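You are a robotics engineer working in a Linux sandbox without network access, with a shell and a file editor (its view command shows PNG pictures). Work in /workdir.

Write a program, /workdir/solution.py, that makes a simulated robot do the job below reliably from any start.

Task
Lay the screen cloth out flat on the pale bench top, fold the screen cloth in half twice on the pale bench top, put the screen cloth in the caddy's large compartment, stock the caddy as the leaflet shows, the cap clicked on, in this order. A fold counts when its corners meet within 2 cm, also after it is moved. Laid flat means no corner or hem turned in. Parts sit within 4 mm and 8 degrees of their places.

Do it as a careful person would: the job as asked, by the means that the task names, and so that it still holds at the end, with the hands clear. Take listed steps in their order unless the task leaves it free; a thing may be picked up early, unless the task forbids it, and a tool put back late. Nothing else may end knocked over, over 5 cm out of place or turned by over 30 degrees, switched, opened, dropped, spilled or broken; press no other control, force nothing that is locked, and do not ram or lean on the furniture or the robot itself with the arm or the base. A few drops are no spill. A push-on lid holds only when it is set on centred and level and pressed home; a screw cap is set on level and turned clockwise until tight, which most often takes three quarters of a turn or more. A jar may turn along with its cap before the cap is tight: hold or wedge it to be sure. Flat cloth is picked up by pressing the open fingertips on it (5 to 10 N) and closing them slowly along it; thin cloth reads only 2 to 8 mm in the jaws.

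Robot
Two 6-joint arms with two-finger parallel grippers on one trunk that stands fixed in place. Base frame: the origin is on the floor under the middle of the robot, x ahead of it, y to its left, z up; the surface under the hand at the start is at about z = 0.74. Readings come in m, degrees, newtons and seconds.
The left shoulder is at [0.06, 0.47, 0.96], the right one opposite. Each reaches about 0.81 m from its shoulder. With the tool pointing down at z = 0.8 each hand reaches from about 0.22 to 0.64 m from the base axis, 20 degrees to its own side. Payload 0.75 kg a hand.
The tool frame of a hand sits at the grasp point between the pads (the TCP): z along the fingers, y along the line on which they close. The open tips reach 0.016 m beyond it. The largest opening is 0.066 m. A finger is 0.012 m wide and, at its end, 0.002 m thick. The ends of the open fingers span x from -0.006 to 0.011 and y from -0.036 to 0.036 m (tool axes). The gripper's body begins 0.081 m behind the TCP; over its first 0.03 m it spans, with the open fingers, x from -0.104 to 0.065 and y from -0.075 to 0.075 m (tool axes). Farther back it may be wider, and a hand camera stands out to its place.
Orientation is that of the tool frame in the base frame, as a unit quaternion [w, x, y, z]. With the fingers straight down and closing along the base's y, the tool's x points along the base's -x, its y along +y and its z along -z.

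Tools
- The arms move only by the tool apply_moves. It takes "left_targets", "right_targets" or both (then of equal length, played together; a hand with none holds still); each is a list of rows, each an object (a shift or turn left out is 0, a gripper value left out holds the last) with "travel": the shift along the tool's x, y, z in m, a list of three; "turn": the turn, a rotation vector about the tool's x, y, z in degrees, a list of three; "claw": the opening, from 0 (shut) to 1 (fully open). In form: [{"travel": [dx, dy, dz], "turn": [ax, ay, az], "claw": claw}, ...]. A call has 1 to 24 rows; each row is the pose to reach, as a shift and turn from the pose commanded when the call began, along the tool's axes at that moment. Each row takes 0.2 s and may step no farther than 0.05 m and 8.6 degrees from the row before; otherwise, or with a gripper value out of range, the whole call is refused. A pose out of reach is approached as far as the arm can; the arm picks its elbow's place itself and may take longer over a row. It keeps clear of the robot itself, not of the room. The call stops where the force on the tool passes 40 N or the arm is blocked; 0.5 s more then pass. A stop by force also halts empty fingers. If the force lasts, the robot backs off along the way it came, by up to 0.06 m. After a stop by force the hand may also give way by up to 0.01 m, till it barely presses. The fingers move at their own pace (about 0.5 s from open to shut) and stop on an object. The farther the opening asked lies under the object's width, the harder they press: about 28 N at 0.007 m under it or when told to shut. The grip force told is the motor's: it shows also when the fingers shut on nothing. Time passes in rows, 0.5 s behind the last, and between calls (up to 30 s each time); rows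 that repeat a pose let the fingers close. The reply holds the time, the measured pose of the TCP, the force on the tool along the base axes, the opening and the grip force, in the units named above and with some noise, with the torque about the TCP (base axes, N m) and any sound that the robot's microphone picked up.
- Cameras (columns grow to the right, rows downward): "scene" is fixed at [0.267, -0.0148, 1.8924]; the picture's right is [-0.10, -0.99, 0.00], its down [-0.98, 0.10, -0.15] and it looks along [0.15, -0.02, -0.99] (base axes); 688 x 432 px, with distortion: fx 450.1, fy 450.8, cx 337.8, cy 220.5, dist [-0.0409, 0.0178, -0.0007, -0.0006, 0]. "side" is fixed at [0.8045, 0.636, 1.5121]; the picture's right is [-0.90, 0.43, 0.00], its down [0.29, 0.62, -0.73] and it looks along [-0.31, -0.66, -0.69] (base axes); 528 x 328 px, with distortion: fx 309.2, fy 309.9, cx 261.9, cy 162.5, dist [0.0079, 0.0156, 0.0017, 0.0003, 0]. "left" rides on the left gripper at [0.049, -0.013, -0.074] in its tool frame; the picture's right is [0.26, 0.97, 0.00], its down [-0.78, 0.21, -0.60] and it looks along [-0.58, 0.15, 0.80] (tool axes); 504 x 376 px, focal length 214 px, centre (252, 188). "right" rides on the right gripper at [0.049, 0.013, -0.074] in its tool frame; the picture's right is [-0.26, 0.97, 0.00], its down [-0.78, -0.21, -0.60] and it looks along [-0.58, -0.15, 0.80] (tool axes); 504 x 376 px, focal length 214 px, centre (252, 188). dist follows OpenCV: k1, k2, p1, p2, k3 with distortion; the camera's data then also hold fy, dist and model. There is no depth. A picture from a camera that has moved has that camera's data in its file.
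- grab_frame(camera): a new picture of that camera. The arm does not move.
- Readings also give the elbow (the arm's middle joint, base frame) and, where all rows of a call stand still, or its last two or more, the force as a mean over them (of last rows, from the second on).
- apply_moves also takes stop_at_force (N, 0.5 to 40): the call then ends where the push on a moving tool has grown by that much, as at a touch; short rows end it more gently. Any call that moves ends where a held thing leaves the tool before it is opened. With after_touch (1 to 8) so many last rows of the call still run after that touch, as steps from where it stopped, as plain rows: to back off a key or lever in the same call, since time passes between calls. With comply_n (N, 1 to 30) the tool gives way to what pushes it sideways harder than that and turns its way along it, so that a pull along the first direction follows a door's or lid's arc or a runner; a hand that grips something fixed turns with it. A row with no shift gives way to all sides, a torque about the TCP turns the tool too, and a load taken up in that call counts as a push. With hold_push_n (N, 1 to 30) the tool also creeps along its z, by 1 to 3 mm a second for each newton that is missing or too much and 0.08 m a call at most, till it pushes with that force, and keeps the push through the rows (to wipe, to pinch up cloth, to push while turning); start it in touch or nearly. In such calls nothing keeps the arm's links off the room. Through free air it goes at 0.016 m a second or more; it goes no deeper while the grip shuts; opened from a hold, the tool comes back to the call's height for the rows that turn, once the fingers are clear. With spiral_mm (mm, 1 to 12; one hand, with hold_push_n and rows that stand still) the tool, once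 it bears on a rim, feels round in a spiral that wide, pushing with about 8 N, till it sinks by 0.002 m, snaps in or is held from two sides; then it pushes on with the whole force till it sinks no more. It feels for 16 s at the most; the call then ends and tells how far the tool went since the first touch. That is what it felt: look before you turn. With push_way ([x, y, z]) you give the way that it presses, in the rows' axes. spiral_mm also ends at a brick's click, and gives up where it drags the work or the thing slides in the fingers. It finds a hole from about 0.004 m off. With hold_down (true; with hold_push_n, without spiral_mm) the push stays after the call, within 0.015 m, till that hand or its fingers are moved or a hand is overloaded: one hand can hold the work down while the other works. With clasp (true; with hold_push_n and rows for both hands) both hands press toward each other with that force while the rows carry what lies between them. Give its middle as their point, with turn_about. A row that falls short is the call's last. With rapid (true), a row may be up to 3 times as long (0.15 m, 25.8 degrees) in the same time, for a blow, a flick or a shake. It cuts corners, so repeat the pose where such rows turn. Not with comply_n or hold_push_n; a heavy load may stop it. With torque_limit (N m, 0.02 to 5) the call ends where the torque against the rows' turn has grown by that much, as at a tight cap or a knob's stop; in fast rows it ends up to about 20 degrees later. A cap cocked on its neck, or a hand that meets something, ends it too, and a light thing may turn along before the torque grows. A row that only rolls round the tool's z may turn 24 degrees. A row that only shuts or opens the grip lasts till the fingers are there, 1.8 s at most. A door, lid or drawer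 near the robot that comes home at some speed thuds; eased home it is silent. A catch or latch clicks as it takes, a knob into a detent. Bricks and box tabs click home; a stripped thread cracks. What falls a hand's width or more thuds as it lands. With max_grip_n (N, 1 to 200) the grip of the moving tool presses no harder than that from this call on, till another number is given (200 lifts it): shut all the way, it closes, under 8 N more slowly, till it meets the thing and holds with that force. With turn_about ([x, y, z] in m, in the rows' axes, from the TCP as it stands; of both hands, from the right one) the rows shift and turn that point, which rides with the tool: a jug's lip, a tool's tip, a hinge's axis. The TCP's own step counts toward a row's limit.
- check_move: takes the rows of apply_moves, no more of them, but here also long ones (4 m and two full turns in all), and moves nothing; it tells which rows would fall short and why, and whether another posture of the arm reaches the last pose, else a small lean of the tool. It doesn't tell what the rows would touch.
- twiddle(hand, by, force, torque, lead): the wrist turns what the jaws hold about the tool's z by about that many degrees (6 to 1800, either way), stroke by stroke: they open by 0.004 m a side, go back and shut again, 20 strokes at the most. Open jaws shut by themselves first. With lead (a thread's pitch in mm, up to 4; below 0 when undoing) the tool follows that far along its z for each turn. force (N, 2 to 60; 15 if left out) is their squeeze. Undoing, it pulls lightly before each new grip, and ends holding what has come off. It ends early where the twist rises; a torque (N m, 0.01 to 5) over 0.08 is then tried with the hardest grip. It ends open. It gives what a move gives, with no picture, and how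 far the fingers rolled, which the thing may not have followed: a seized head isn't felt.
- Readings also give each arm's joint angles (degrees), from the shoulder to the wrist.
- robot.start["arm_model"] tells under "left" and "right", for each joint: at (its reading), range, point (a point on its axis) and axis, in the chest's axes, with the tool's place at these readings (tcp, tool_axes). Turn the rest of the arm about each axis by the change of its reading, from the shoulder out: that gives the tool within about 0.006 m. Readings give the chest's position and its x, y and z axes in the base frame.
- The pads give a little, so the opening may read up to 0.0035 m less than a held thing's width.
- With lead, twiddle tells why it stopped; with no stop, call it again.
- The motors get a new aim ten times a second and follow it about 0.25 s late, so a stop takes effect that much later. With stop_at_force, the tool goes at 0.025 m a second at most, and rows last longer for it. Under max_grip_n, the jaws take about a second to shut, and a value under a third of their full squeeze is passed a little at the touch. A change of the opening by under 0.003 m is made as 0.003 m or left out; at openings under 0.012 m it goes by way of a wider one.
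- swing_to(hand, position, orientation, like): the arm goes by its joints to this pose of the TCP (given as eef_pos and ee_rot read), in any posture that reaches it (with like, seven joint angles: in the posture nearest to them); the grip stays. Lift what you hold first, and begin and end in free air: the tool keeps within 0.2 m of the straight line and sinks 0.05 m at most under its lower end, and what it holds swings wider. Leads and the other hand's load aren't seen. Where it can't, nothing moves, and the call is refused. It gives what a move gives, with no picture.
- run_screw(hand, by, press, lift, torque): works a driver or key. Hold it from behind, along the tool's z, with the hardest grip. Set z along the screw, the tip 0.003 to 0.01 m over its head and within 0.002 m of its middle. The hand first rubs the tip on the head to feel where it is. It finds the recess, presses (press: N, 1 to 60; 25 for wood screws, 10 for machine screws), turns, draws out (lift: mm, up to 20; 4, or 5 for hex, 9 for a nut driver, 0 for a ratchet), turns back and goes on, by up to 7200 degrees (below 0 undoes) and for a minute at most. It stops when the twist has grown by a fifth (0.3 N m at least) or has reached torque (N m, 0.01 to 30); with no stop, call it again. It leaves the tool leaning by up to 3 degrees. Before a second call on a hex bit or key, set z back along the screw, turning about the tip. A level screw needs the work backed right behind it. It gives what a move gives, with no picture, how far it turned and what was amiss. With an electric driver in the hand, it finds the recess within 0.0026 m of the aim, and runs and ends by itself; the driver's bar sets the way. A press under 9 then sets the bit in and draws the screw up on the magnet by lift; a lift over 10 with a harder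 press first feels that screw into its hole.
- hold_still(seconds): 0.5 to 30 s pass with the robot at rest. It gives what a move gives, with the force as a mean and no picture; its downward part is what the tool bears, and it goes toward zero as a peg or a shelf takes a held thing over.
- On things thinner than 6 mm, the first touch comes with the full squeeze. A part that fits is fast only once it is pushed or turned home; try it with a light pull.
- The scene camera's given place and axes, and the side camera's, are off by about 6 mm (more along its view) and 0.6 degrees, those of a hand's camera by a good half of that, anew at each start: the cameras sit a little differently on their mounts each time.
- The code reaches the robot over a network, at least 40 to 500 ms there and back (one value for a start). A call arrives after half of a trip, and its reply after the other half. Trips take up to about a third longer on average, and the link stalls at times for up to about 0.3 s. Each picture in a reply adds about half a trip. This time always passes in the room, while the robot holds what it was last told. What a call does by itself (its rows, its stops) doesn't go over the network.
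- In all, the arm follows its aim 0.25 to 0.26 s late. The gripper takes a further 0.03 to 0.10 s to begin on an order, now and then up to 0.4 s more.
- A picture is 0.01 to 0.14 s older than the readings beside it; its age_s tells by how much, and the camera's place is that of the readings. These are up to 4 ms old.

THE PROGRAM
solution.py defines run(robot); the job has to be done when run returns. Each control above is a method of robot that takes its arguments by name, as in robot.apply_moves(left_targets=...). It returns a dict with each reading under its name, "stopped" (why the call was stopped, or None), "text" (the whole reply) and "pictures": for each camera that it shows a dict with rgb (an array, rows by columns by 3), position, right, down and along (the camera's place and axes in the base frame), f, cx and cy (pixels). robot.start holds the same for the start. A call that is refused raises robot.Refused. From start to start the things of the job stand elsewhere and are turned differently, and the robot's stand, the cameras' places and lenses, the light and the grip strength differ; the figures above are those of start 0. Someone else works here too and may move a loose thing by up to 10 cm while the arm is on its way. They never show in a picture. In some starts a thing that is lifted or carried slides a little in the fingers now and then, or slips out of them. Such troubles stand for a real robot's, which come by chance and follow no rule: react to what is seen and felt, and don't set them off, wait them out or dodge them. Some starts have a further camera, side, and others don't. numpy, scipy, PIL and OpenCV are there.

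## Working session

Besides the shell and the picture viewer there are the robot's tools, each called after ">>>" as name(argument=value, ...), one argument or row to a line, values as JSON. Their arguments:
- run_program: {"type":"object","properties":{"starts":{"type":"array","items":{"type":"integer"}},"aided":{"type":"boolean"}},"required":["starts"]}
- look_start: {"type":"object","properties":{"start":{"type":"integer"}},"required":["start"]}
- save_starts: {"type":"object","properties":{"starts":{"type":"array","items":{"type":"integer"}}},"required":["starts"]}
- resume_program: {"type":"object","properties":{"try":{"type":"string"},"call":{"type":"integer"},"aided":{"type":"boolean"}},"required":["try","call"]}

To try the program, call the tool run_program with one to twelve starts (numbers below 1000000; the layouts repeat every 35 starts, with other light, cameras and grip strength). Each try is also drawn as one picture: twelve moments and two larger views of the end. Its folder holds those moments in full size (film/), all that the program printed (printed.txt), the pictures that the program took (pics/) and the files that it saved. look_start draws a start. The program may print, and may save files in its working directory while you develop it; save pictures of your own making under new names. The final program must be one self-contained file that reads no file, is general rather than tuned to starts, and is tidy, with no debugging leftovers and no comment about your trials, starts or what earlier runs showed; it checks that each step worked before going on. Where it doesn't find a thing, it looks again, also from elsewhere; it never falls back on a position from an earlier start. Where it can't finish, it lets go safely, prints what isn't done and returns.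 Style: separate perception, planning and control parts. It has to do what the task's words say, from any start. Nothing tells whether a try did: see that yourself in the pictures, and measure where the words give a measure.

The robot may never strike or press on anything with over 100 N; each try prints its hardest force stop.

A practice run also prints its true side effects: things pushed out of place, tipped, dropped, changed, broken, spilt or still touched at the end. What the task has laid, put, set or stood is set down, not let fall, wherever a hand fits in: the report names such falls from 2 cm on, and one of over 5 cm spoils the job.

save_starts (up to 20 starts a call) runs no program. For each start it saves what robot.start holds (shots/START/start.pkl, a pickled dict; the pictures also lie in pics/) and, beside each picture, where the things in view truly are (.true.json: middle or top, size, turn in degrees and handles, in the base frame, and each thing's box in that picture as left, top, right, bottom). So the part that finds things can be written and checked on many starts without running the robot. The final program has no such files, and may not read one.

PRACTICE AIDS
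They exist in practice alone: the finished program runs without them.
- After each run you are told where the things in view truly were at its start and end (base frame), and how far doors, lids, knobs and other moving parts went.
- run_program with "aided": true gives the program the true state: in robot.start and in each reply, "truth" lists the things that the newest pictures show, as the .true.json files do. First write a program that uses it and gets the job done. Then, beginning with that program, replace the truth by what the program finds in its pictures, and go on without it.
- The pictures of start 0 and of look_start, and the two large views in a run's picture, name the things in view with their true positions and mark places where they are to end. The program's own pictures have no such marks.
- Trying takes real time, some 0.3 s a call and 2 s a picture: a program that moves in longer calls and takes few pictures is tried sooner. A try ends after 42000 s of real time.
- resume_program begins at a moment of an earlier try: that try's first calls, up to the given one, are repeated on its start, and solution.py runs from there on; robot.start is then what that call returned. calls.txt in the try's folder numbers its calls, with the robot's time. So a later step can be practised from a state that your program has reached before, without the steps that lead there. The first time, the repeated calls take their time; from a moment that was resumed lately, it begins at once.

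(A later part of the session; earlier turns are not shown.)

```bash
cd /workdir/dev; python3 sum6.py 103 v
```

```text
70 | #0:28 X29 St73 St72 Sa82 St89 Da71 p92/7 p92/8 p94/6 #10:p95/6 p94/6 k94/5 Dt76 p95/9 p97/7 p100/6F r-1(1) 100/6F FLAT@750 r-3(2) 50 F1+6 26 F2+29 #20:26 26 E-24>24 26 26 26 E-24>24>24 26 19 19 E-24>22>22 19 X19 #30:1:45 Sa40 1:33 X36 St39 Sa75 Dt75 p96/5 p96/5F r3(5) 96/6F FLAT@1367 r-10(3) #40:48 F1+10 27 F2+28 XE(rs have not caught the cloth) 27 XE(rs have not caught the cloth) 27 X27 1:35 Sa45 St92/10 Da77 p92/4 #50:p94/4 p91/4 p93/3 p94/4 p94/2 Dt74 p88 p90 p89 p90/7 #60:p94/5 Flip74 Da74 p92/3 p96/6F p97/8F p97/7 k97/16 Dt81 p95/8 #70:p99/5F r0(2) 99/6F FLAT@2377 r1(2) 49 F1+3 XF2(rs have not caught the cloth) 41
71 | #0:22 1:40 Sa50 St94/4 p95/4 Da74 p88 p95/3 p95/3 p96/3 #10:Flip77 Dt74 p92/3 p95/4F p97/5F r-0(1) 97/5F FLAT@776 r1(1) 49 F1+5 25 F2+16 25 r-2(3) 25 E+15>15 #20:25 C+11 AGAIN@972 25 1:36 Sa77 Dt72 p85 p91/9 p94/6 p96/6F p98/6F r0(3) #30:98/5F FLAT@1298 r-2(6) 48 F1-9 48 Dt30 Sa80 Dt71 p89 p90 p93/11 p94/8 #40:p93/11 p95/12 k94/20 Da69 p82 p87 p91/9 p94/11 p94/12 p95/9 #50:k95/12 Flip79 Dt74 p90 p95/9 p96/12 p98/11 k97/7F k97/9 r0(2) 97/10 FLAT@2259 r3(3) #60:50 F1+8 26 F2+22 26 r6(12) 26 E+23>23 25 C+18
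72 | #0:26 1:30 Sa40 St83 Da75 p92/6 p96/7F k96/7F r46(1) 96/7F FLAT@557 r-16(2) 48 F1+9 #10:25 F2+19 26 r6(11) 26 E+16>16 25 C+9 AGAIN@752 25 1:48 Sa56 Sa45 St90 Da68 #20:p86 p90/7 p90/10 p98/7F k97/6F r240(10) K96/6 r-4(1) Flip78 Dt73 p95/4 p97/4F #30:p97/5F p97/5F p98/4F r-2(3) 98/5F FLAT@1453 r3(4) 50 F1+9 26 F2-52 26 1:25 1:26 St36 #40:Sa47 St84 Da70 p90/14 p94/18 p95/20 p97/19 k96/15 k96/19 Flip77 #50:Dt76 p94/20 p96/19 p95/17 p96/17 p97/14 p99/14 k97/22
75 | #0:18 1:40 St45 X45 Sa93/14 X92/11 Dt72 p88 p93/5 p97/5 #10:p98/6F r2(4) 98/6F FLAT@499 r-2(1) 50 F1+4 28 F2-35 28 1:35 Sa29 St85 Da72 p80 #20:p93/9 p91/13 p95/12 p96/7F p94/6 Dt74 p86 p96/6F p97/5F p97/6F r2(1) #30:97/5F FLAT@1098 r5(8) 50 F1+7 29 F2-95 29 1:46 St43 Sa94/19 Dt74 p87 p96/12 #40:p98/12 k98/7F k98/6F r11(9) K98/6F r10(7) K98/6F r12(7) Flip80 Da74 p93/3 p95/4 p98/4 #50:Dt78 p90/3 p96/4 p98/5 r-0(6) 98/5 FLAT@1883 r3(5) 49 F1-24 49 Da65 p89 p95/4 #60:p98/4F p98/4F r3(7) K98/8F r-0(6) 98/8F FLAT@2140 r7(6) 50 F1-35 50 Da32 Sa54 St95/7 p96/7 #70:p97/7 p98/6F r-1(1) 98/5F FLAT@2445 r5(7) 50 F1+6 32 F2-187 32
80 | #0:23 1:49 X50 X51 X52 X53 X53 X55 X55 X56 #10:1:39 Sa44 1:28 St39 Sa44 St83 Da72 p88 p89 p91/22 #20:p92/22 p97/24 p96/21 k96/7 k96/11 Da72 p94/9 p94/21 p95/20 p96/20 #30:p95/22 k95/10 k95/8 Flip77 Da73 p93/8 p94/27 p96/29 p98/28 k96/8 #40:k96/16 Dt76 p90 p90 p91/26 p92/19 p96/25 k94/13 k95/20 k94/18 #50:Flip77 X74 Dt75 p86 p85 p87 p89 p89 p89 Da74 #60:p90/8 p91/10 p92/9 p92/10 p98/13 p98/14 k96/12 k96/15 Dt75 p84 #70:p94/18 p96/16 p96/16 p98/16 sl97/16 k97/16 k98/16
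84 | #0:32 St54 Sa43 St44 Sa43 St38 Sa45 X44 St72 Da73 #10:p94/16 p95/16 p96/16 p96/18 p96/16 k96/16 k96/18 k96/6F Dt78 p93/8 #20:p96/7 p99/6F k98/10 Da77 p93/7 p94/6 p98/6F p97/8 k97/6F r0(6) 97/7F FLAT@1272 r-1(12) #30:50 F1+19 26 F2-38 26 1:49 X50 Dt59 p79 p81 p83 p84 #40:p85 p86 Da73 p90/5 p92/7 p98/6F k97/10 Flip78 Dt77 p93/7 #50:p94/9 p96/10 p99/12 k98/18 k98/17 Flip76 Da75 p93/6 p93/6 p96/6 #60:Dt77 p94/10 p96/10 k96/6 k96/7
88 | #0:29 1:22 1:33 Sa41 X40 X41 St63 X64 St70 Sa83 #10:Dt65 p75 p89 p91/19 p91/19 p89 p88 Dt74 p86 p93/18 #20:p95/19 p94/19 p96/18 p96/19 k95/17 k95/18 Da73 p76 p89 p89 #30:p91/18 p91/15 p91/15 Dt74 p83 p89 p92/19 p93/18 p96/16 p94/18 #40:k93/23 k94/21 Flip76 Da72 p87 p92/17 p96/14 p98/14 k98/8F k98/6F r3(10) #50:K97/6F r3(10) K97/6F r16(10) Flip84 Dt81 p89 p95/11 p97/13 k96/20 Flip75 Da75 #60:p82 p92/15 p96/13 p96/12 p97/10 k97/9 k95/8F
93 | #0:26 1:29 St29 Sa41 St69 X70 St90 Dt74 p92/12 p94/22 #10:p96/22 X96/20 Da76 p89 p96/19 p97/19 p99/18 k99/17 k98/18 Flip79 #20:Dt75 p91/19 p95/17 p100/20 k99/19 k100/10 k100/9 r-12(1) 100/10 FLAT@1032 r-4(11) 51 F1+17 26 F2+21 #30:26 r-67(8) 26 E+18>18 26 C+12 ALL STOCKED@1612 26
98 | #0:24 1:32 Sa45 St95/13 Da75 p94/12 p96/13 p98/13 p99/14 k98/15 #10:Flip75 Dt75 p89 p96/16 p97/14 k98/8F k98/13 Flip80 Da75 p96/12 #20:p97/16 k97/2F r4(1) 97/3F FLAT@934 r-1(4) 49 F1+8 25 F2+26 26 r0(12) 26 E+19>19 25 C+12 AGAIN@1111 25 1:32 #30:St43 Sa43 Sa34 1:25 Sa39 1:26 Sa43 St40 Sa44 St43 #40:Sa42 St68 X69 X16 1:38 Sa42 Sa30 Sa27 1:29 Sa49 #50:1:31 Sa36 1:31 1:29 Sa39
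100 | #0:32 X32 X31 1:27 Sa45 St43 Sa93/10 Dt72 p94/6 p96/5 #10:p98/6F r2(5) 98/5 FLAT@626 r18(2) 50 F1+8 25 F2+13 26 r2(11) 26 E+14>14 25 C+10 AGAIN@814 25 1:42 Sa48 #20:X49 St82 Da70 p95/15 p96/10 p97/14 p100/12 k99/14 k99/20 X93/17 #30:Flip71 Dt76 p97/13 p98/13 k99/10 k99/11 k99/16 Flip79 Da74 p91/8 #40:p94/8F p92/13 p97/11 k97/14 k96/13 k96/13 Flip80 Dt76 p92/12 p94/8 #50:p100/9 k99/9 r-12(1) 99/10 FLAT@1912 r-6(7) 51 F1+12 XF2(rs have not caught the cloth) 43 Sa93/12 Dt74 p96/17 p96/14 p98/12 #60:k97/12 k97/19 k98/15 k98/15 Flip78
101 | #0:X33 1:31 St57 Sa88 Dt77 p95/10 p95/9 p97/8F k98/8F k98/5F r10(14) #10:K99/6F r7(7) K97/6F r1(5) 98/6 FLAT@633 X98/7F p99/5F p99/6F k99/18 Da74 p92/13 p94/10 #20:X94/8 Dt76 p96/12 p95/13 p97/12 p98/11 k98/13 k98/13 Flip79 Da76 #30:p82 p94/18 p97/19 p96/15 p97/18 k96/18 k96/18 k97/18 k97/17 Flip76 #40:Dt76 p88 p94/6F p96/6F p97/6F p98/6F r10(7) 98/6F FLAT@1548 r1(4) 50 F1+12 25 F2+21 25 r7(19) #50:K26 r5(11) 26 E+19>17 25 C+12 ALL STOCKED@2209 X25
104 | #0:X33 1:43 Sa67 St80 Da74 p81 p93/7 p98/6F r10(8) K98/6F r-2(7) K98/6F r10(7) #10:Flip80 Da73 p93/4 p95/6 p97/6 p98/5F r6(1) 98/5F FLAT@1045 r-34(2) 50 F1+14 XF2(rs have not caught the cloth) 44 X17 #20:1:26 Sa45 St88 Dt75 p87 p94/8 p100/8F k98/9 k99/15 Flip80 #30:Da75 p94/9 p95/11 p96/10 p97/11 k98/7F k98/6F r9(7) 98/6F FLAT@1826 r135(1) 49 F1+13 XF2(rs have not caught the cloth) 40 #40:Sa42 St51 Dt57 p57 p59 p60 p60 p60 p63 Dt40 #50:Dt32
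```

```bash
cd /workdir/dev; python3 build.py; cat a23.py | head -30; cat y.py; cat > a53.py <<'E'
from a50 import *
rows=[]
for f in sorted(glob.glob('/workdir/runs/10[23]*/p*.pkl')):
    V,d=loadp(f); c,out=d['corner'],d['out']; S=Outline(d['outline']); H=see_cloth(V,lambda p:np.ones(len(p)))
    C=np.array(d['truth']['screen cloth']['own_corners']); z=(C[length(C[:,:2]-c)<0.05,2]-0.74)*1000
    ks=(c-d['scene'][:2])@out/(d['scene'][2]-CLOTH_Z); kh=(c-V.pose.place[:2])@out/(V.pose.place[2]-CLOTH_Z)
    if H is None: print(f,'none'); continue
    i,j=tipof(S,c,out),tipof(H,c,out)
    os_,oh=(S.points[i]-S.full_corner(i))@out,(H.points[j]-H.full_corner(j))@out
    print(f[14:],z.round(0),'ks %.2f kh %.2f os %.1f oh %.1f rel %.1f abs %.1f'%(ks,kh,1000*os_,1000*oh,1000*(oh-os_)/(kh-ks),1000*(H.points[j]-S.points[i])@out/(kh-ks)))
E
python3 a53.py
```

```text
from fake import *
import lib,time,glob,pickle,re,sys
lib.log=lambda *a:None; lib.mm=lambda a:np.round(1000*np.asarray(a,float)).astype(int).tolist()
def loadc(f):
    d=pickle.load(open(f,'rb')); b=fake_bench(0,0); b.corner=d['corner']; b.tray=replace(TRAY,middle=d['tray'][0],yaw=d['tray'][1]); b.caddy=replace(CADDY,middle=d['caddy'][0],yaw=d['caddy'][1])
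    b.loose={BRUSH:resting(BRUSH,b.tray.middle,BENCH_Z+LINING)}; b.cloth=Outline(d['outline'])
    v=d['view']; V=View.__new__(View); V.rgb=v['rgb']; V.pose=Pose(v['place'],v['axes']); V.focal=v['focal']; V.centre=v['centre']; V.distortion=v['dist']; V.cache={}; V.hidden=v['hidden']; V.joints=None
    return b,V,d
def files(run): return sorted(glob.glob('/workdir/runs/%s_start*/c*.pkl'%run),key=lambda f:(int(re.search(r'start(\d+)',f)[1]),int(re.search(r'/c(\d+)',f)[1])))
if __name__=='__main__':
  for f in files('041')[::2]:
    b,V,d=loadc(f); t=time.time(); g=plan_deep_hold(ERR,b,d['held'].reshape(-1,2),0); H=whole_hems(b.cloth,d['held'].reshape(-1,2))
    if b.cloth.share<0.68 and not g: continue
    out='%s:%s %.2f hems %s'%(re.search(r'start(\d+)',f)[1],f.split('_')[-1][:-4],b.cloth.share,[round(float(c),1) for c,_ in H[:4]])
    if g:
        paths,key=raising_bar(ERR,b,g); start,tw=bar_between(g); ways=TOWARDS if (b.cloth.middle-start[:2])@direction(start[3]+90)>0 else AWAY
        key[4]=0.265; P=plan_bar_lay(ERR,b,key,tw,0.22,ways,sheet_shape(0.265,0.22,0.115),[(0,0.067),(0,0.058),(-0.035,0.008),(-0.035,0.002)])
        out+=' %s %s'%('near' if ways is TOWARDS else 'far',P and (P[1],[(lib.mm(P[0][s][-1].tip[:2]),round(float(P[0][s][-1].axes[2,1]),2)) for s in SIDES]))
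    t1=time.time()-t; t=time.time(); F=b.cloth.frame()
    if b.cloth.share>0.68: out+=' pulls %s'%[bool(plan_pull(ERR,b,c)) for c in (F[::2],F[1::2])]
    print(out,'%.1f %.1f'%(t1,time.time()-t))
  b,V,d=loadc(glob.glob('/workdir/runs/041_start1/c*_f2.pkl')[0]); c=d['truth']['swab tube']['centre']; p=V.project(np.array([c[0],c[1],0.83])).round().astype(int)
  T=tints(V)[p[1]-7:p[1]+8:2,p[0]-7:p[0]+8:2]; np.set_printoptions(precision=2,suppress=True,linewidth=200); print(V.rgb[p[1],p[0]]); print(T[3:5,2:6].reshape(-1,3).T); print(TUBE)
# y.py cols scale patterns : jpg sheet
import sys,glob,cv2,numpy as np,re
from PIL import Image
cols=int(sys.argv[1]); s=float(sys.argv[2]); ims=[]
for pat in sys.argv[3:]:
    for f in sorted(glob.glob('/workdir/runs/'+pat),key=lambda f:[int(x) for x in re.findall(r'\d+',f)]):
        im=cv2.resize(np.array(Image.open(f).convert('RGB')),(int(504*s),int(376*s)),interpolation=cv2.INTER_AREA); cv2.putText(im,'/'.join(f.split('/')[-2:])[9:-4],(3,12),0,.45,(0,0,255),1); ims.append(np.pad(im,((0,2),(0,2),(0,0))))
ims+=[ims[0]*0]*(-len(ims)%cols)
Image.fromarray(np.vstack([np.hstack(ims[i:i+cols]) for i in range(0,len(ims),cols)])).save('/workdir/view/a.png')
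102_start43/p295.pkl [1. 1. 7. 7.] ks 0.11 kh 1.42 os -6.3 oh -3.8 rel 1.9 abs 7.1
102_start43/p312.pkl [1. 1. 4. 6.] ks 0.12 kh 1.43 os -6.6 oh -22.6 rel -12.1 abs 4.5
103_start100/p280.pkl [5.] ks 0.50 kh 1.48 os -4.0 oh -1.7 rel 2.4 abs 0.1
103_start100/p289.pkl [2.] ks 0.26 kh 1.48 os -1.2 oh 21.4 rel 18.7 abs -3.4
103_start100/p346.pkl [11.  8.  9.  2.] ks 0.37 kh 1.48 os -6.1 oh -3.2 rel 2.6 abs 4.1
103_start100/p810.pkl [1.] ks 0.49 kh 1.46 os -2.1 oh -13.9 rel -12.1 abs -14.0
103_start100/p819.pkl [7.] ks 0.25 kh 1.46 os -5.9 oh -14.2 rel -6.9 abs -6.8
103_start101/p261.pkl [14.] ks 0.38 kh 1.48 os 0.9 oh 12.5 rel 10.6 abs 14.7
103_start101/p276.pkl [7.] ks 0.38 kh 1.50 os 1.8 oh 10.2 rel 7.5 abs 5.2
103_start101/p291.pkl [5.] ks 0.37 kh 1.47 os 6.0 oh 8.1 rel 1.9 abs 4.4
103_start101/p692.pkl [7.] ks 0.40 kh 1.50 os -4.3 oh 7.9 rel 11.1 abs 6.1
103_start101/p701.pkl [4.] ks 0.18 kh 1.49 os -5.1 oh -2.1 rel 2.3 abs 5.0
103_start101/p758.pkl [19.  8.  3. 11.] ks 0.28 kh 1.50 os -4.2 oh 5.4 rel 7.9 abs 21.0
103_start101/p775.pkl [11.  6.  2. 11.] ks 0.28 kh 1.48 os -6.9 oh -0.4 rel 5.4 abs 10.2
103_start104/p337.pkl [8.] ks 0.15 kh 1.46 os -0.4 oh 14.0 rel 10.9 abs 7.3
103_start104/p352.pkl [7.] ks 0.15 kh 1.45 os -4.5 oh -7.4 rel -2.2 abs 6.8
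103_start104/p367.pkl [7.] ks 0.15 kh 1.48 os -3.6 oh 10.1 rel 10.3 abs 6.5
103_start104/p454.pkl [1.] ks 0.16 kh 1.44 os -2.8 oh 5.7 rel 6.7 abs 3.1
103_start104/p462.pkl [2.] ks -0.00 kh 2.00 os -2.2 oh -71.7 rel -34.7 abs -0.3
103_start104/p761.pkl [7.] ks 0.17 kh 1.46 os -5.4 oh 7.3 rel 9.8 abs 5.3
103_start104/p769.pkl [1.] ks -0.01 kh 2.00 os 1.1 oh 272.8 rel 135.1 abs 2.2
103_start70/p1053.pkl [2.] ks 0.18 kh 1.56 os -5.4 oh -5.0 rel 0.3 abs -0.2
103_start70/p1062.pkl [2.] ks 0.38 kh 1.54 os -3.1 oh -1.1 rel 1.7 abs 2.2
103_start70/p346.pkl [1.] ks 0.18 kh 1.53 os -5.6 oh -7.9 rel -1.7 abs -0.1
103_start70/p355.pkl [2.] ks 0.38 kh 1.53 os -4.9 oh -8.7 rel -3.3 abs 1.7
103_start70/p616.pkl [5.] ks 0.19 kh 1.55 os -0.8 oh 3.7 rel 3.3 abs 5.3
103_start70/p625.pkl [3.] ks 0.37 kh 1.53 os -4.8 oh -17.1 rel -10.6 abs 2.8
103_start71/p335.pkl [1.] ks 0.42 kh 1.60 os -2.3 oh -3.4 rel -0.9 abs -5.7
103_start71/p344.pkl [1.] ks 0.25 kh 1.51 os -2.4 oh -1.1 rel 1.0 abs -2.3
103_start71/p403.pkl [1. 1. 3. 3.] ks 0.31 kh 1.51 os -6.6 oh -9.5 rel -2.4 abs 0.0
103_start71/p544.pkl [3.] ks 0.42 kh 1.59 os -3.3 oh -3.0 rel 0.3 abs 0.0
103_start71/p553.pkl [6.] ks 0.26 kh 1.51 os 1.0 oh -1.3 rel -1.9 abs -9.6
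103_start71/p926.pkl [2.] ks 0.42 kh 1.56 os -3.4 oh -2.9 rel 0.4 abs -1.6
103_start71/p935.pkl [3.] ks 0.26 kh 1.49 os -0.3 oh 4.2 rel 3.7 abs -5.8
103_start71/p994.pkl [12.  9.  1. 12.] ks 0.31 kh 1.49 os -10.9 oh -3.8 rel 6.1 abs 10.3
103_start72/p239.pkl [1.] ks 0.47 kh 1.48 os 0.8 oh 48.3 rel 46.7 abs -3.4
103_start72/p248.pkl [2.] ks 0.35 kh 1.48 os -6.8 oh -25.2 rel -16.2 abs -8.0
103_start72/p306.pkl [11.  6.  5.  1.] ks 0.36 kh 1.51 os -7.2 oh 0.0 rel 6.2 abs 7.3
103_start72/p482.pkl [10.] ks 0.48 kh 1.48 os 3.5 oh 244.2 rel 240.7 abs 7.3
103_start72/p497.pkl [1.] ks 0.47 kh 1.48 os -1.0 oh -4.5 rel -3.4 abs -3.6
103_start72/p597.pkl [3.] ks 0.48 kh 1.49 os -2.3 oh -4.9 rel -2.5 abs -1.6
103_start72/p606.pkl [4.] ks 0.34 kh 1.49 os -4.2 oh -1.1 rel 2.8 abs 4.5
103_start75/p1082.pkl [1.] ks 0.30 kh 1.46 os -4.8 oh -6.6 rel -1.5 abs -0.7
103_start75/p1091.pkl [7.] ks 0.39 kh 1.50 os -3.3 oh 2.4 rel 5.1 abs 4.8
103_start75/p230.pkl [4.] ks 0.31 kh 1.45 os -2.2 oh 0.6 rel 2.5 abs 3.5
103_start75/p239.pkl [1.] ks 0.38 kh 1.44 os -4.7 oh -6.8 rel -2.0 abs 0.1
103_start75/p496.pkl [1.] ks 0.33 kh 1.47 os -4.9 oh -2.3 rel 2.3 abs -1.1
103_start75/p505.pkl [8.] ks 0.38 kh 1.48 os -1.8 oh 4.1 rel 5.4 abs 5.8
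103_start75/p679.pkl [9.] ks 0.31 kh 1.52 os 0.2 oh 14.2 rel 11.6 abs 9.1
103_start75/p694.pkl [7.] ks 0.31 kh 1.49 os 0.9 oh 13.8 rel 11.0 abs 7.3
103_start75/p709.pkl [7.] ks 0.30 kh 1.49 os 0.7 oh 16.0 rel 12.8 abs 7.1
103_start75/p835.pkl [6.] ks 0.33 kh 1.44 os -4.7 oh -5.0 rel -0.3 abs 5.0
103_start75/p844.pkl [5.] ks 0.37 kh 1.44 os -2.2 oh 1.0 rel 3.1 abs 2.4
103_start75/p932.pkl [7.] ks 0.33 kh 1.47 os -2.5 oh 1.7 rel 3.7 abs 6.4
103_start75/p947.pkl [6.] ks 0.33 kh 1.47 os -7.9 oh -8.8 rel -0.8 abs 5.2
103_start75/p956.pkl [6.] ks 0.39 kh 1.47 os -2.0 oh 6.7 rel 8.0 abs 4.1
103_start84/p523.pkl [6.] ks 0.43 kh 1.48 os -1.7 oh -0.5 rel 1.1 abs 8.0
103_start84/p532.pkl [12.] ks 0.37 kh 1.49 os -2.4 oh -4.0 rel -1.4 abs 10.7
103_start88/p807.pkl [10.] ks 0.16 kh 1.63 os -5.6 oh 0.5 rel 4.1 abs -7.1
103_start88/p822.pkl [10.] ks 0.16 kh 1.59 os -5.1 oh 0.9 rel 4.2 abs -5.5
103_start88/p837.pkl [10.] ks 0.15 kh 1.60 os -5.9 oh 18.8 rel 17.1 abs 7.6
103_start93/p461.pkl [1.] ks 0.41 kh 1.45 os -8.5 oh -20.7 rel -11.8 abs -7.0
103_start93/p469.pkl [11.] ks 0.42 kh 2.05 os -5.7 oh -12.4 rel -4.1 abs -8.3
103_start93/p527.pkl [4. 8. 8. 1.] ks 0.31 kh 1.21 os -8.2 oh -68.2 rel -66.8 abs 7.2
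103_start98/p411.pkl [1.] ks 0.23 kh 1.47 os -1.1 oh 3.9 rel 4.0 abs -1.9
103_start98/p419.pkl [4.] ks 0.31 kh 2.68 os -0.1 oh -4.1 rel -1.7 abs -10.6
103_start98/p475.pkl [12.  1.  1.  6.] ks 0.13 kh 1.48 os -8.3 oh -7.3 rel 0.7 abs 9.6
```

```bash
cd /workdir/dev; cat > a54.py <<'E'
from a50 import *
from PIL import Image
L=['103_start100/p346','103_start100/p810','103_start71/p553','103_start72/p248','103_start88/p807','103_start93/p469','103_start98/p419','103_start101/p758']
ims=[]
for n in L:
    V,d=loadp('/workdir/runs/%s.pkl'%n); c,out=d['corner'],d['out']
    C=np.array(d['truth']['screen cloth']['own_corners']); C=C[length(C[:,:2]-c)<0.05]
    p=V.project(at_height(c,CLOTH_Z)).round().astype(int); x0,y0=p[0]-30,p[1]-22
    k=6
    crop=lambda im:cv2.resize(np.ascontiguousarray(im[y0:y0+50,x0:x0+60]),None,fx=k,fy=k,interpolation=cv2.INTER_CUBIC)
    a=crop(V.rgb); y=crop(np.clip(yellowness(V)*500,0,255).astype(np.uint8)); y=np.dstack([y]*3)
    for q in V.project(C): 
        cv2.circle(a,tuple(((q-[x0,y0]+0.5)*k).astype(int).tolist()),2,(255,0,0),-1)
    cv2.putText(a,n[9:],(3,12),0,.45,(0,0,255),1)
    ims.append(np.hstack([a,y]))
Image.fromarray(np.vstack([np.hstack(ims[i:i+2]) for i in range(0,len(ims),2)])).save('/workdir/view/a.png')
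E
rm -f ../view/a.png; python3 a54.py; cat ../src/20_percept_base.py
```

```text
# ======================================================================================
# Perception: colours and edges
# ======================================================================================

def blur(image, sigma):
    return cv2.GaussianBlur(image.astype(np.float32, copy=False), (0, 0), sigma)


def disc(radius):
    size = 2 * max(int(round(radius)), 0) + 1
    return cv2.getStructuringElement(cv2.MORPH_ELLIPSE, (size, size))


def grow(mask, radius):
    return cv2.dilate(mask.astype(np.uint8), disc(radius)) > 0


def shrink(mask, radius):
    return cv2.erode(mask.astype(np.uint8), disc(radius)) > 0


def blobs(mask, smallest=1):
    """The connected parts of a mask, largest first."""
    count, labels, stats, _ = cv2.connectedComponentsWithStats(mask.astype(np.uint8))
    order = sorted(range(1, count), key=lambda i: -stats[i, cv2.CC_STAT_AREA])
    return [labels == i for i in order if stats[i, cv2.CC_STAT_AREA] >= smallest]


def log_colours(rgb, sigma):
    """log(red / green), log(green / blue) and log(green) of each pixel."""
    logs = np.log(blur(rgb, sigma) + 4)
    return np.dstack([logs[..., 0] - logs[..., 1], logs[..., 1] - logs[..., 2], logs[..., 1]])


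def wood_colour(view):
    """The log colour of the bench top: the commonest pale, warm colour where the bench has to be."""
    places = view.on_plane(np.dstack(np.indices(view.rgb.shape[:2])[::-1])[::2, ::2])
    values = log_colours(view.rgb, 1.0)[::2, ::2][(abs(places[..., :2] - [0.54, -0.12]) < [0.24, 0.54]).all(-1)]
    values = values[(values[:, 2] > np.log(90)) & (abs(values[:, 0] - 0.2) < 0.19) & (abs(values[:, 1] - 0.4) < 0.3)]
    if len(values) < 300:
        return np.array([0.18, 0.36, 5.05])
    counts, reds, blues = np.histogram2d(values[:, 0], values[:, 1], bins=[38, 30], range=[[0.01, 0.39], [0.1, 0.7]])
    i, j = np.unravel_index(blur(counts, 1.5).argmax(), counts.shape)
    near = (abs(values[:, 0] - reds[i] - 0.005) < 0.04) & (abs(values[:, 1] - blues[j] - 0.01) < 0.08)
    return np.median(values[near], axis=0)


def tints(view):
    """Log colours relative to the bench top, which takes out the light's and the camera's cast."""
    if "tints" not in view.cache:
        view.cache["tints"] = log_colours(view.rgb, 0.8) - wood_colour(view)
    return view.cache["tints"]


def wood_mask(view):
    tint = tints(view)
    mask = ((tint[..., 0] / 0.085) ** 2 + (tint[..., 1] / 0.17) ** 2 < 1) & (tint[..., 2] > -0.5)
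    return grow(shrink(grow(mask, 1), 2), 1)


def find_edges(image, pixels, normals, reach):
    """Where the image rises most along each normal, within reach pixels, and by how much a pixel."""
    steps = np.arange(-reach - 0.5, reach + 0.6, 0.5)
    slope = np.gradient(sample(image, pixels[:, None] + steps[:, None] * normals[:, None]), 0.5, axis=1)
    best = slope[:, 1:-1].argmax(1) + 1
    before, peak, after = (slope[np.arange(len(pixels)), best + k] for k in (-1, 0, 1))
    offset = steps[best] + 0.25 * np.clip((before - after) / (before - 2 * peak + after - 1e-9), -2, 2)
    return pixels + offset[:, None] * normals, np.where((peak >= before) & (peak >= after), peak, 0.0)


def normals_of(pixels, ahead):
    """Unit normals on the right-hand side of the steps from pixels to ahead, as the picture shows them."""
    along = unit(ahead - pixels)
    return np.stack([-along[..., 1], along[..., 0]], -1)
```

View /workdir/view/a.png

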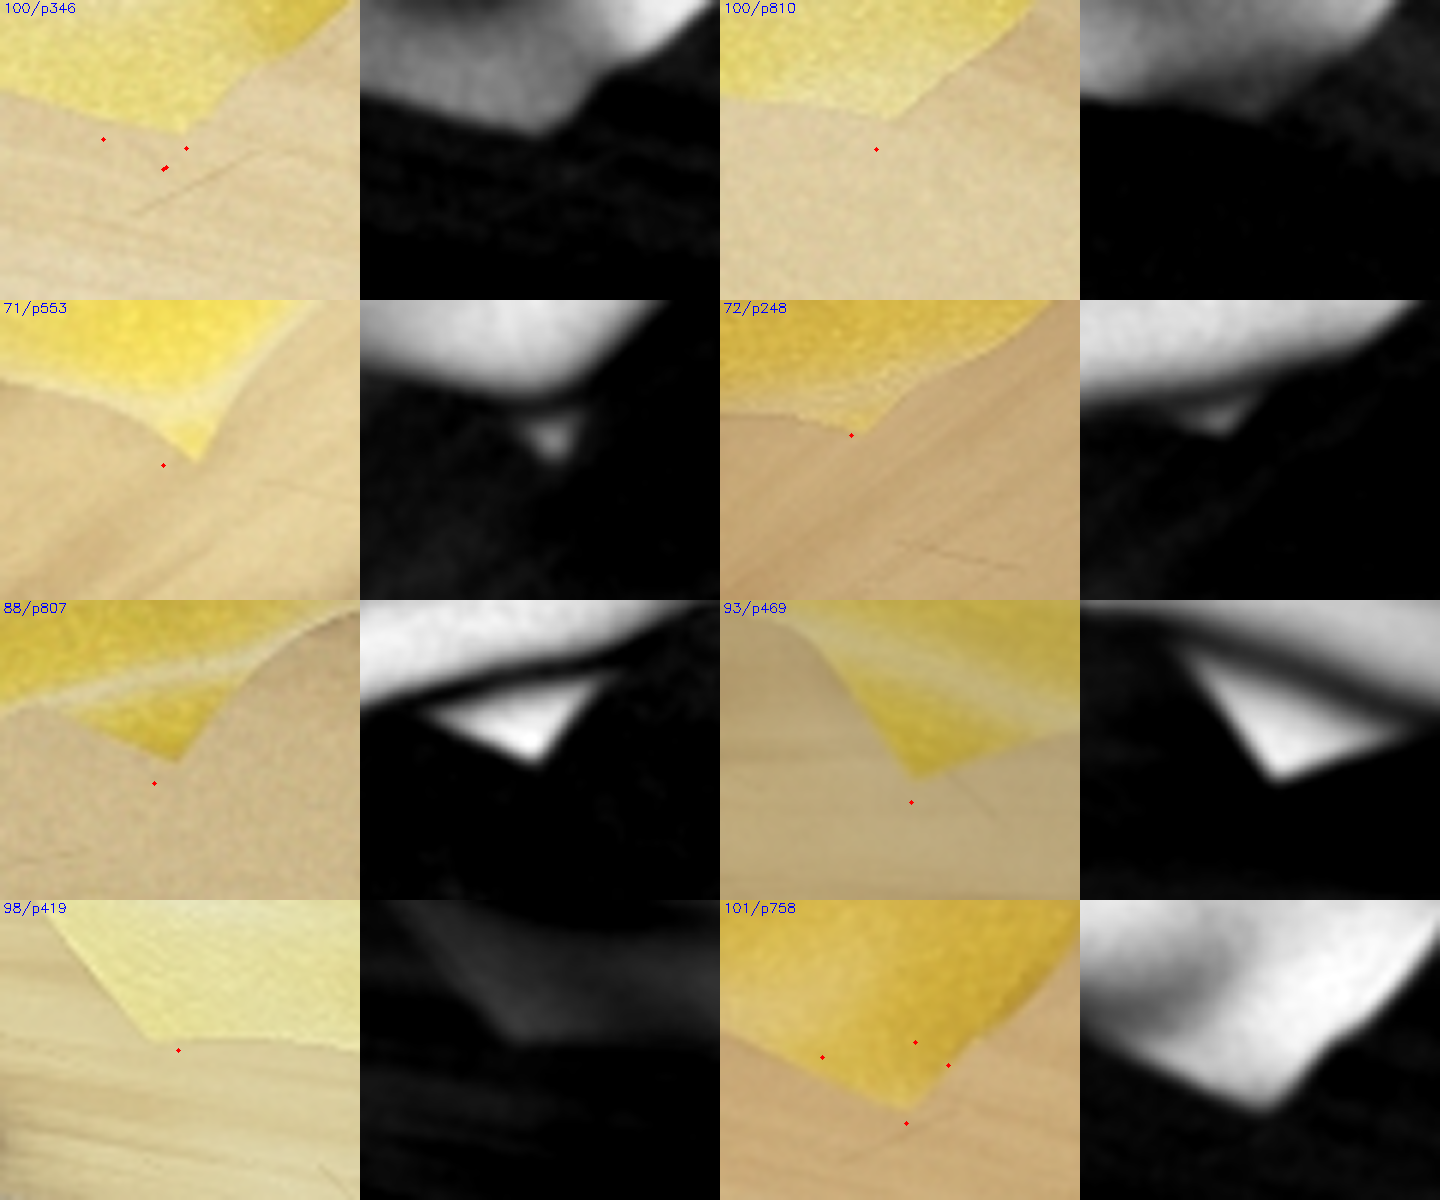

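```bash
cd /workdir/dev; cat > a55.py <<'E'
from a50 import *
def mk(v):
    V=View.__new__(View); V.rgb=v['rgb']; V.pose=Pose(v['place'],v['axes']); V.focal=v['focal']; V.centre=v['centre']; V.distortion=v['dist']; V.cache={}; V.hidden=v['hidden']; V.joints=None; return V
def jut(view,corner,out,th=0.15):
    along,across=np.meshgrid(np.arange(-0.03,0.07,0.0005),np.arange(-0.03,0.0301,0.001))
    P=corner+along[...,None]*out+across[...,None]*np.array([-out[1],out[0]])
    y=sample(yellowness(view),view.project(at_height(P,CLOTH_Z)))
    return along[y>th].max(initial=-0.03)
R=[]
for f in sorted(glob.glob('/workdir/runs/10[23]*/p*.pkl')):
    V,d=loadp(f); c,out=d['corner'],d['out']; S=mk(d['sview'])
    C=np.array(d['truth']['screen cloth']['own_corners']); C=C[length(C[:,:2]-c)<0.05]; z=(C[:,2]-0.74)*1000
    k=[(c-v.pose.place[:2])@out/(v.pose.place[2]-CLOTH_Z) for v in (S,V)]
    j=[jut(v,c,out) for v in (S,V)]
    tj=[((v.on_plane(v.project(C),CLOTH_Z)[:,:2]-c)@out).max() for v in (S,V)]
    k2=[((c-v.pose.place[:2])@out+jj)/(v.pose.place[2]-CLOTH_Z) for v,jj in zip((S,V),j)]
    est=1000*(j[1]-j[0])/(k2[1]-k2[0])+2
    print(f[18:-4].ljust(15),'n',len(z),'z %4.1f est %5.1f err %5.1f | scene err %5.1f hand err %5.1f kh %.1f'%(z.max(),est,est-z.max(),1000*(j[0]-tj[0]),1000*(j[1]-tj[1]),k[1]))
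    if k[1]<1.7: R.append((z.max(),est))
R=np.array(R); m=R[:,0]>5.5; print((R[m,1]-R[m,0]).mean(),(R[m,1]-R[m,0]).std())
E
python3 a55.py
```

```text
start43/p295    n 4 z  7.0 est   7.9 err   0.9 | scene err   0.1 hand err   1.5 kh 1.4
start43/p312    n 4 z  6.0 est   5.4 err  -0.6 | scene err  -0.4 hand err   1.5 kh 1.4
start100/p280   n 1 z  5.0 est   0.4 err  -4.6 | scene err  -4.4 hand err  -9.0 kh 1.5
start100/p289   n 1 z  2.0 est  -2.7 err  -4.7 | scene err  -8.9 hand err -14.4 kh 1.5
start100/p346   n 4 z 11.0 est   5.2 err  -5.8 | scene err  -5.7 hand err -10.5 kh 1.5
start100/p810   n 1 z  1.0 est -16.6 err -17.6 | scene err  -4.6 hand err -19.1 kh 1.5
start100/p819   n 1 z  7.0 est   6.5 err  -0.5 | scene err  -8.0 hand err  -9.0 kh 1.5
start101/p261   n 1 z 14.0 est  12.8 err  -1.2 | scene err  -6.3 hand err  -8.6 kh 1.5
start101/p276   n 1 z  7.0 est   5.0 err  -2.0 | scene err  -5.6 hand err  -8.3 kh 1.5
start101/p291   n 1 z  5.0 est   3.7 err  -1.3 | scene err  -6.9 hand err  -8.6 kh 1.5
start101/p692   n 1 z  7.0 est   5.6 err  -1.4 | scene err  -5.3 hand err  -7.3 kh 1.5
start101/p701   n 1 z  4.0 est   5.0 err   1.0 | scene err  -1.0 hand err   0.4 kh 1.5
start101/p758   n 4 z 19.0 est  18.4 err  -0.6 | scene err  -4.1 hand err  -5.8 kh 1.5
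start101/p775   n 4 z 11.0 est   9.6 err  -1.4 | scene err  -4.6 hand err  -6.8 kh 1.5
start104/p337   n 1 z  8.0 est   8.1 err   0.1 | scene err  -0.6 hand err  -0.5 kh 1.5
start104/p352   n 1 z  7.0 est   6.9 err  -0.1 | scene err  -0.1 hand err  -0.3 kh 1.4
start104/p367   n 1 z  7.0 est   6.4 err  -0.6 | scene err  -0.5 hand err  -1.5 kh 1.5
start104/p454   n 1 z  1.0 est   3.5 err   2.5 | scene err  -0.0 hand err   3.3 kh 1.4
start104/p462   n 1 z  2.0 est  -0.0 err  -2.0 | scene err   1.3 hand err  -2.7 kh 2.0
start104/p761   n 1 z  7.0 est   6.6 err  -0.4 | scene err  -0.8 hand err  -1.4 kh 1.5
start104/p769   n 1 z  1.0 est   3.2 err   2.2 | scene err   1.5 hand err   6.0 kh 2.0
start70/p1053   n 1 z  2.0 est   0.1 err  -1.9 | scene err  -3.0 hand err  -5.5 kh 1.6
start70/p1062   n 1 z  2.0 est   2.0 err  -0.0 | scene err   0.2 hand err   0.2 kh 1.5
start70/p346    n 1 z  1.0 est  -0.3 err  -1.3 | scene err  -2.9 hand err  -4.5 kh 1.5
start70/p355    n 1 z  2.0 est   2.0 err  -0.0 | scene err   1.6 hand err   1.6 kh 1.5
start70/p616    n 1 z  5.0 est   5.2 err   0.2 | scene err  -2.7 hand err  -2.5 kh 1.6
start70/p625    n 1 z  3.0 est   2.9 err  -0.1 | scene err   0.1 hand err  -0.0 kh 1.5
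start71/p335    n 1 z  1.0 est  -5.8 err  -6.8 | scene err   3.1 hand err  -4.3 kh 1.6
start71/p344    n 1 z  1.0 est  -2.1 err  -3.1 | scene err   1.6 hand err  -2.1 kh 1.5
start71/p403    n 4 z  3.0 est   0.3 err  -2.7 | scene err   3.2 hand err   1.1 kh 1.5
start71/p544    n 1 z  3.0 est   0.2 err  -2.8 | scene err   2.2 hand err  -1.0 kh 1.6
start71/p553    n 1 z  6.0 est   5.4 err  -0.6 | scene err  -0.1 hand err  -0.8 kh 1.5
start71/p926    n 1 z  2.0 est  -2.1 err  -4.1 | scene err   3.5 hand err  -1.0 kh 1.6
start71/p935    n 1 z  3.0 est  -7.1 err -10.1 | scene err   1.2 hand err -10.6 kh 1.5
start71/p994    n 4 z 12.0 est  10.4 err  -1.6 | scene err   4.9 hand err   3.3 kh 1.5
start72/p239    n 1 z  1.0 est  -3.6 err  -4.6 | scene err   0.9 hand err  -3.5 kh 1.5
start72/p248    n 1 z  2.0 est   1.5 err  -0.5 | scene err  -1.2 hand err  -1.7 kh 1.5
start72/p306    n 4 z 11.0 est   7.1 err  -3.9 | scene err   2.1 hand err  -2.6 kh 1.5
start72/p482    n 1 z 10.0 est   7.5 err  -2.5 | scene err   0.8 hand err  -2.1 kh 1.5
start72/p497    n 1 z  1.0 est  -3.6 err  -4.6 | scene err   1.0 hand err  -3.5 kh 1.5
start72/p597    n 1 z  3.0 est  -2.1 err  -5.1 | scene err   0.7 hand err  -4.3 kh 1.5
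start72/p606    n 1 z  4.0 est   4.6 err   0.6 | scene err  -1.2 hand err  -0.5 kh 1.5
start75/p1082   n 1 z  1.0 est  -0.7 err  -1.7 | scene err  -6.1 hand err  -8.0 kh 1.5
start75/p1091   n 1 z  7.0 est   5.5 err  -1.5 | scene err  -5.6 hand err  -7.6 kh 1.5
start75/p230    n 1 z  4.0 est   4.2 err   0.2 | scene err  -7.1 hand err  -7.0 kh 1.4
start75/p239    n 1 z  1.0 est   0.5 err  -0.5 | scene err  -5.8 hand err  -6.2 kh 1.4
start75/p496    n 1 z  1.0 est  -0.8 err  -1.8 | scene err  -7.2 hand err  -9.1 kh 1.5
start75/p505    n 1 z  8.0 est   6.8 err  -1.2 | scene err  -5.8 hand err  -7.6 kh 1.5
start75/p679    n 1 z  9.0 est   9.2 err   0.2 | scene err  -7.5 hand err  -7.6 kh 1.5
start75/p694    n 1 z  7.0 est   6.8 err  -0.2 | scene err  -7.0 hand err  -7.5 kh 1.5
start75/p709    n 1 z  7.0 est   7.1 err   0.1 | scene err  -7.1 hand err  -7.2 kh 1.5
start75/p835    n 1 z  6.0 est   5.6 err  -0.4 | scene err  -8.1 hand err  -8.9 kh 1.4
start75/p844    n 1 z  5.0 est   2.5 err  -2.5 | scene err  -5.1 hand err  -8.0 kh 1.4
start75/p932    n 1 z  7.0 est   7.5 err   0.5 | scene err  -8.4 hand err  -8.2 kh 1.5
start75/p947    n 1 z  6.0 est   5.1 err  -0.9 | scene err  -6.7 hand err  -7.9 kh 1.5
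start75/p956    n 1 z  6.0 est   4.3 err  -1.7 | scene err  -5.4 hand err  -7.5 kh 1.5
start84/p523    n 1 z  6.0 est   7.4 err   1.4 | scene err  -1.7 hand err  -0.1 kh 1.5
start84/p532    n 1 z 12.0 est  11.1 err  -0.9 | scene err  -0.8 hand err  -2.1 kh 1.5
start88/p807    n 1 z 10.0 est   8.5 err  -1.5 | scene err  -2.6 hand err  -5.3 kh 1.6
start88/p822    n 1 z 10.0 est   8.3 err  -1.7 | scene err  -2.4 hand err  -5.2 kh 1.6
start88/p837    n 1 z 10.0 est   8.6 err  -1.4 | scene err  -2.6 hand err  -5.0 kh 1.6
start93/p461    n 1 z  1.0 est  -8.0 err  -9.0 | scene err  -6.7 hand err -14.7 kh 1.5
start93/p469    n 1 z 11.0 est  11.2 err   0.2 | scene err  -8.2 hand err  -8.6 kh 2.1
start93/p527    n 4 z  8.0 est   7.6 err  -0.4 | scene err  -5.7 hand err  -6.3 kh 1.2
start98/p411    n 1 z  1.0 est  -2.1 err  -3.1 | scene err  -3.1 hand err  -6.8 kh 1.5
start98/p419    n 1 z  4.0 est -14.7 err -18.7 | scene err   2.0 hand err -35.4 kh 2.7
start98/p475    n 4 z 12.0 est   8.9 err  -3.1 | scene err  -3.8 hand err  -8.8 kh 1.5
-1.0594977719986782 1.3547481784721929
```

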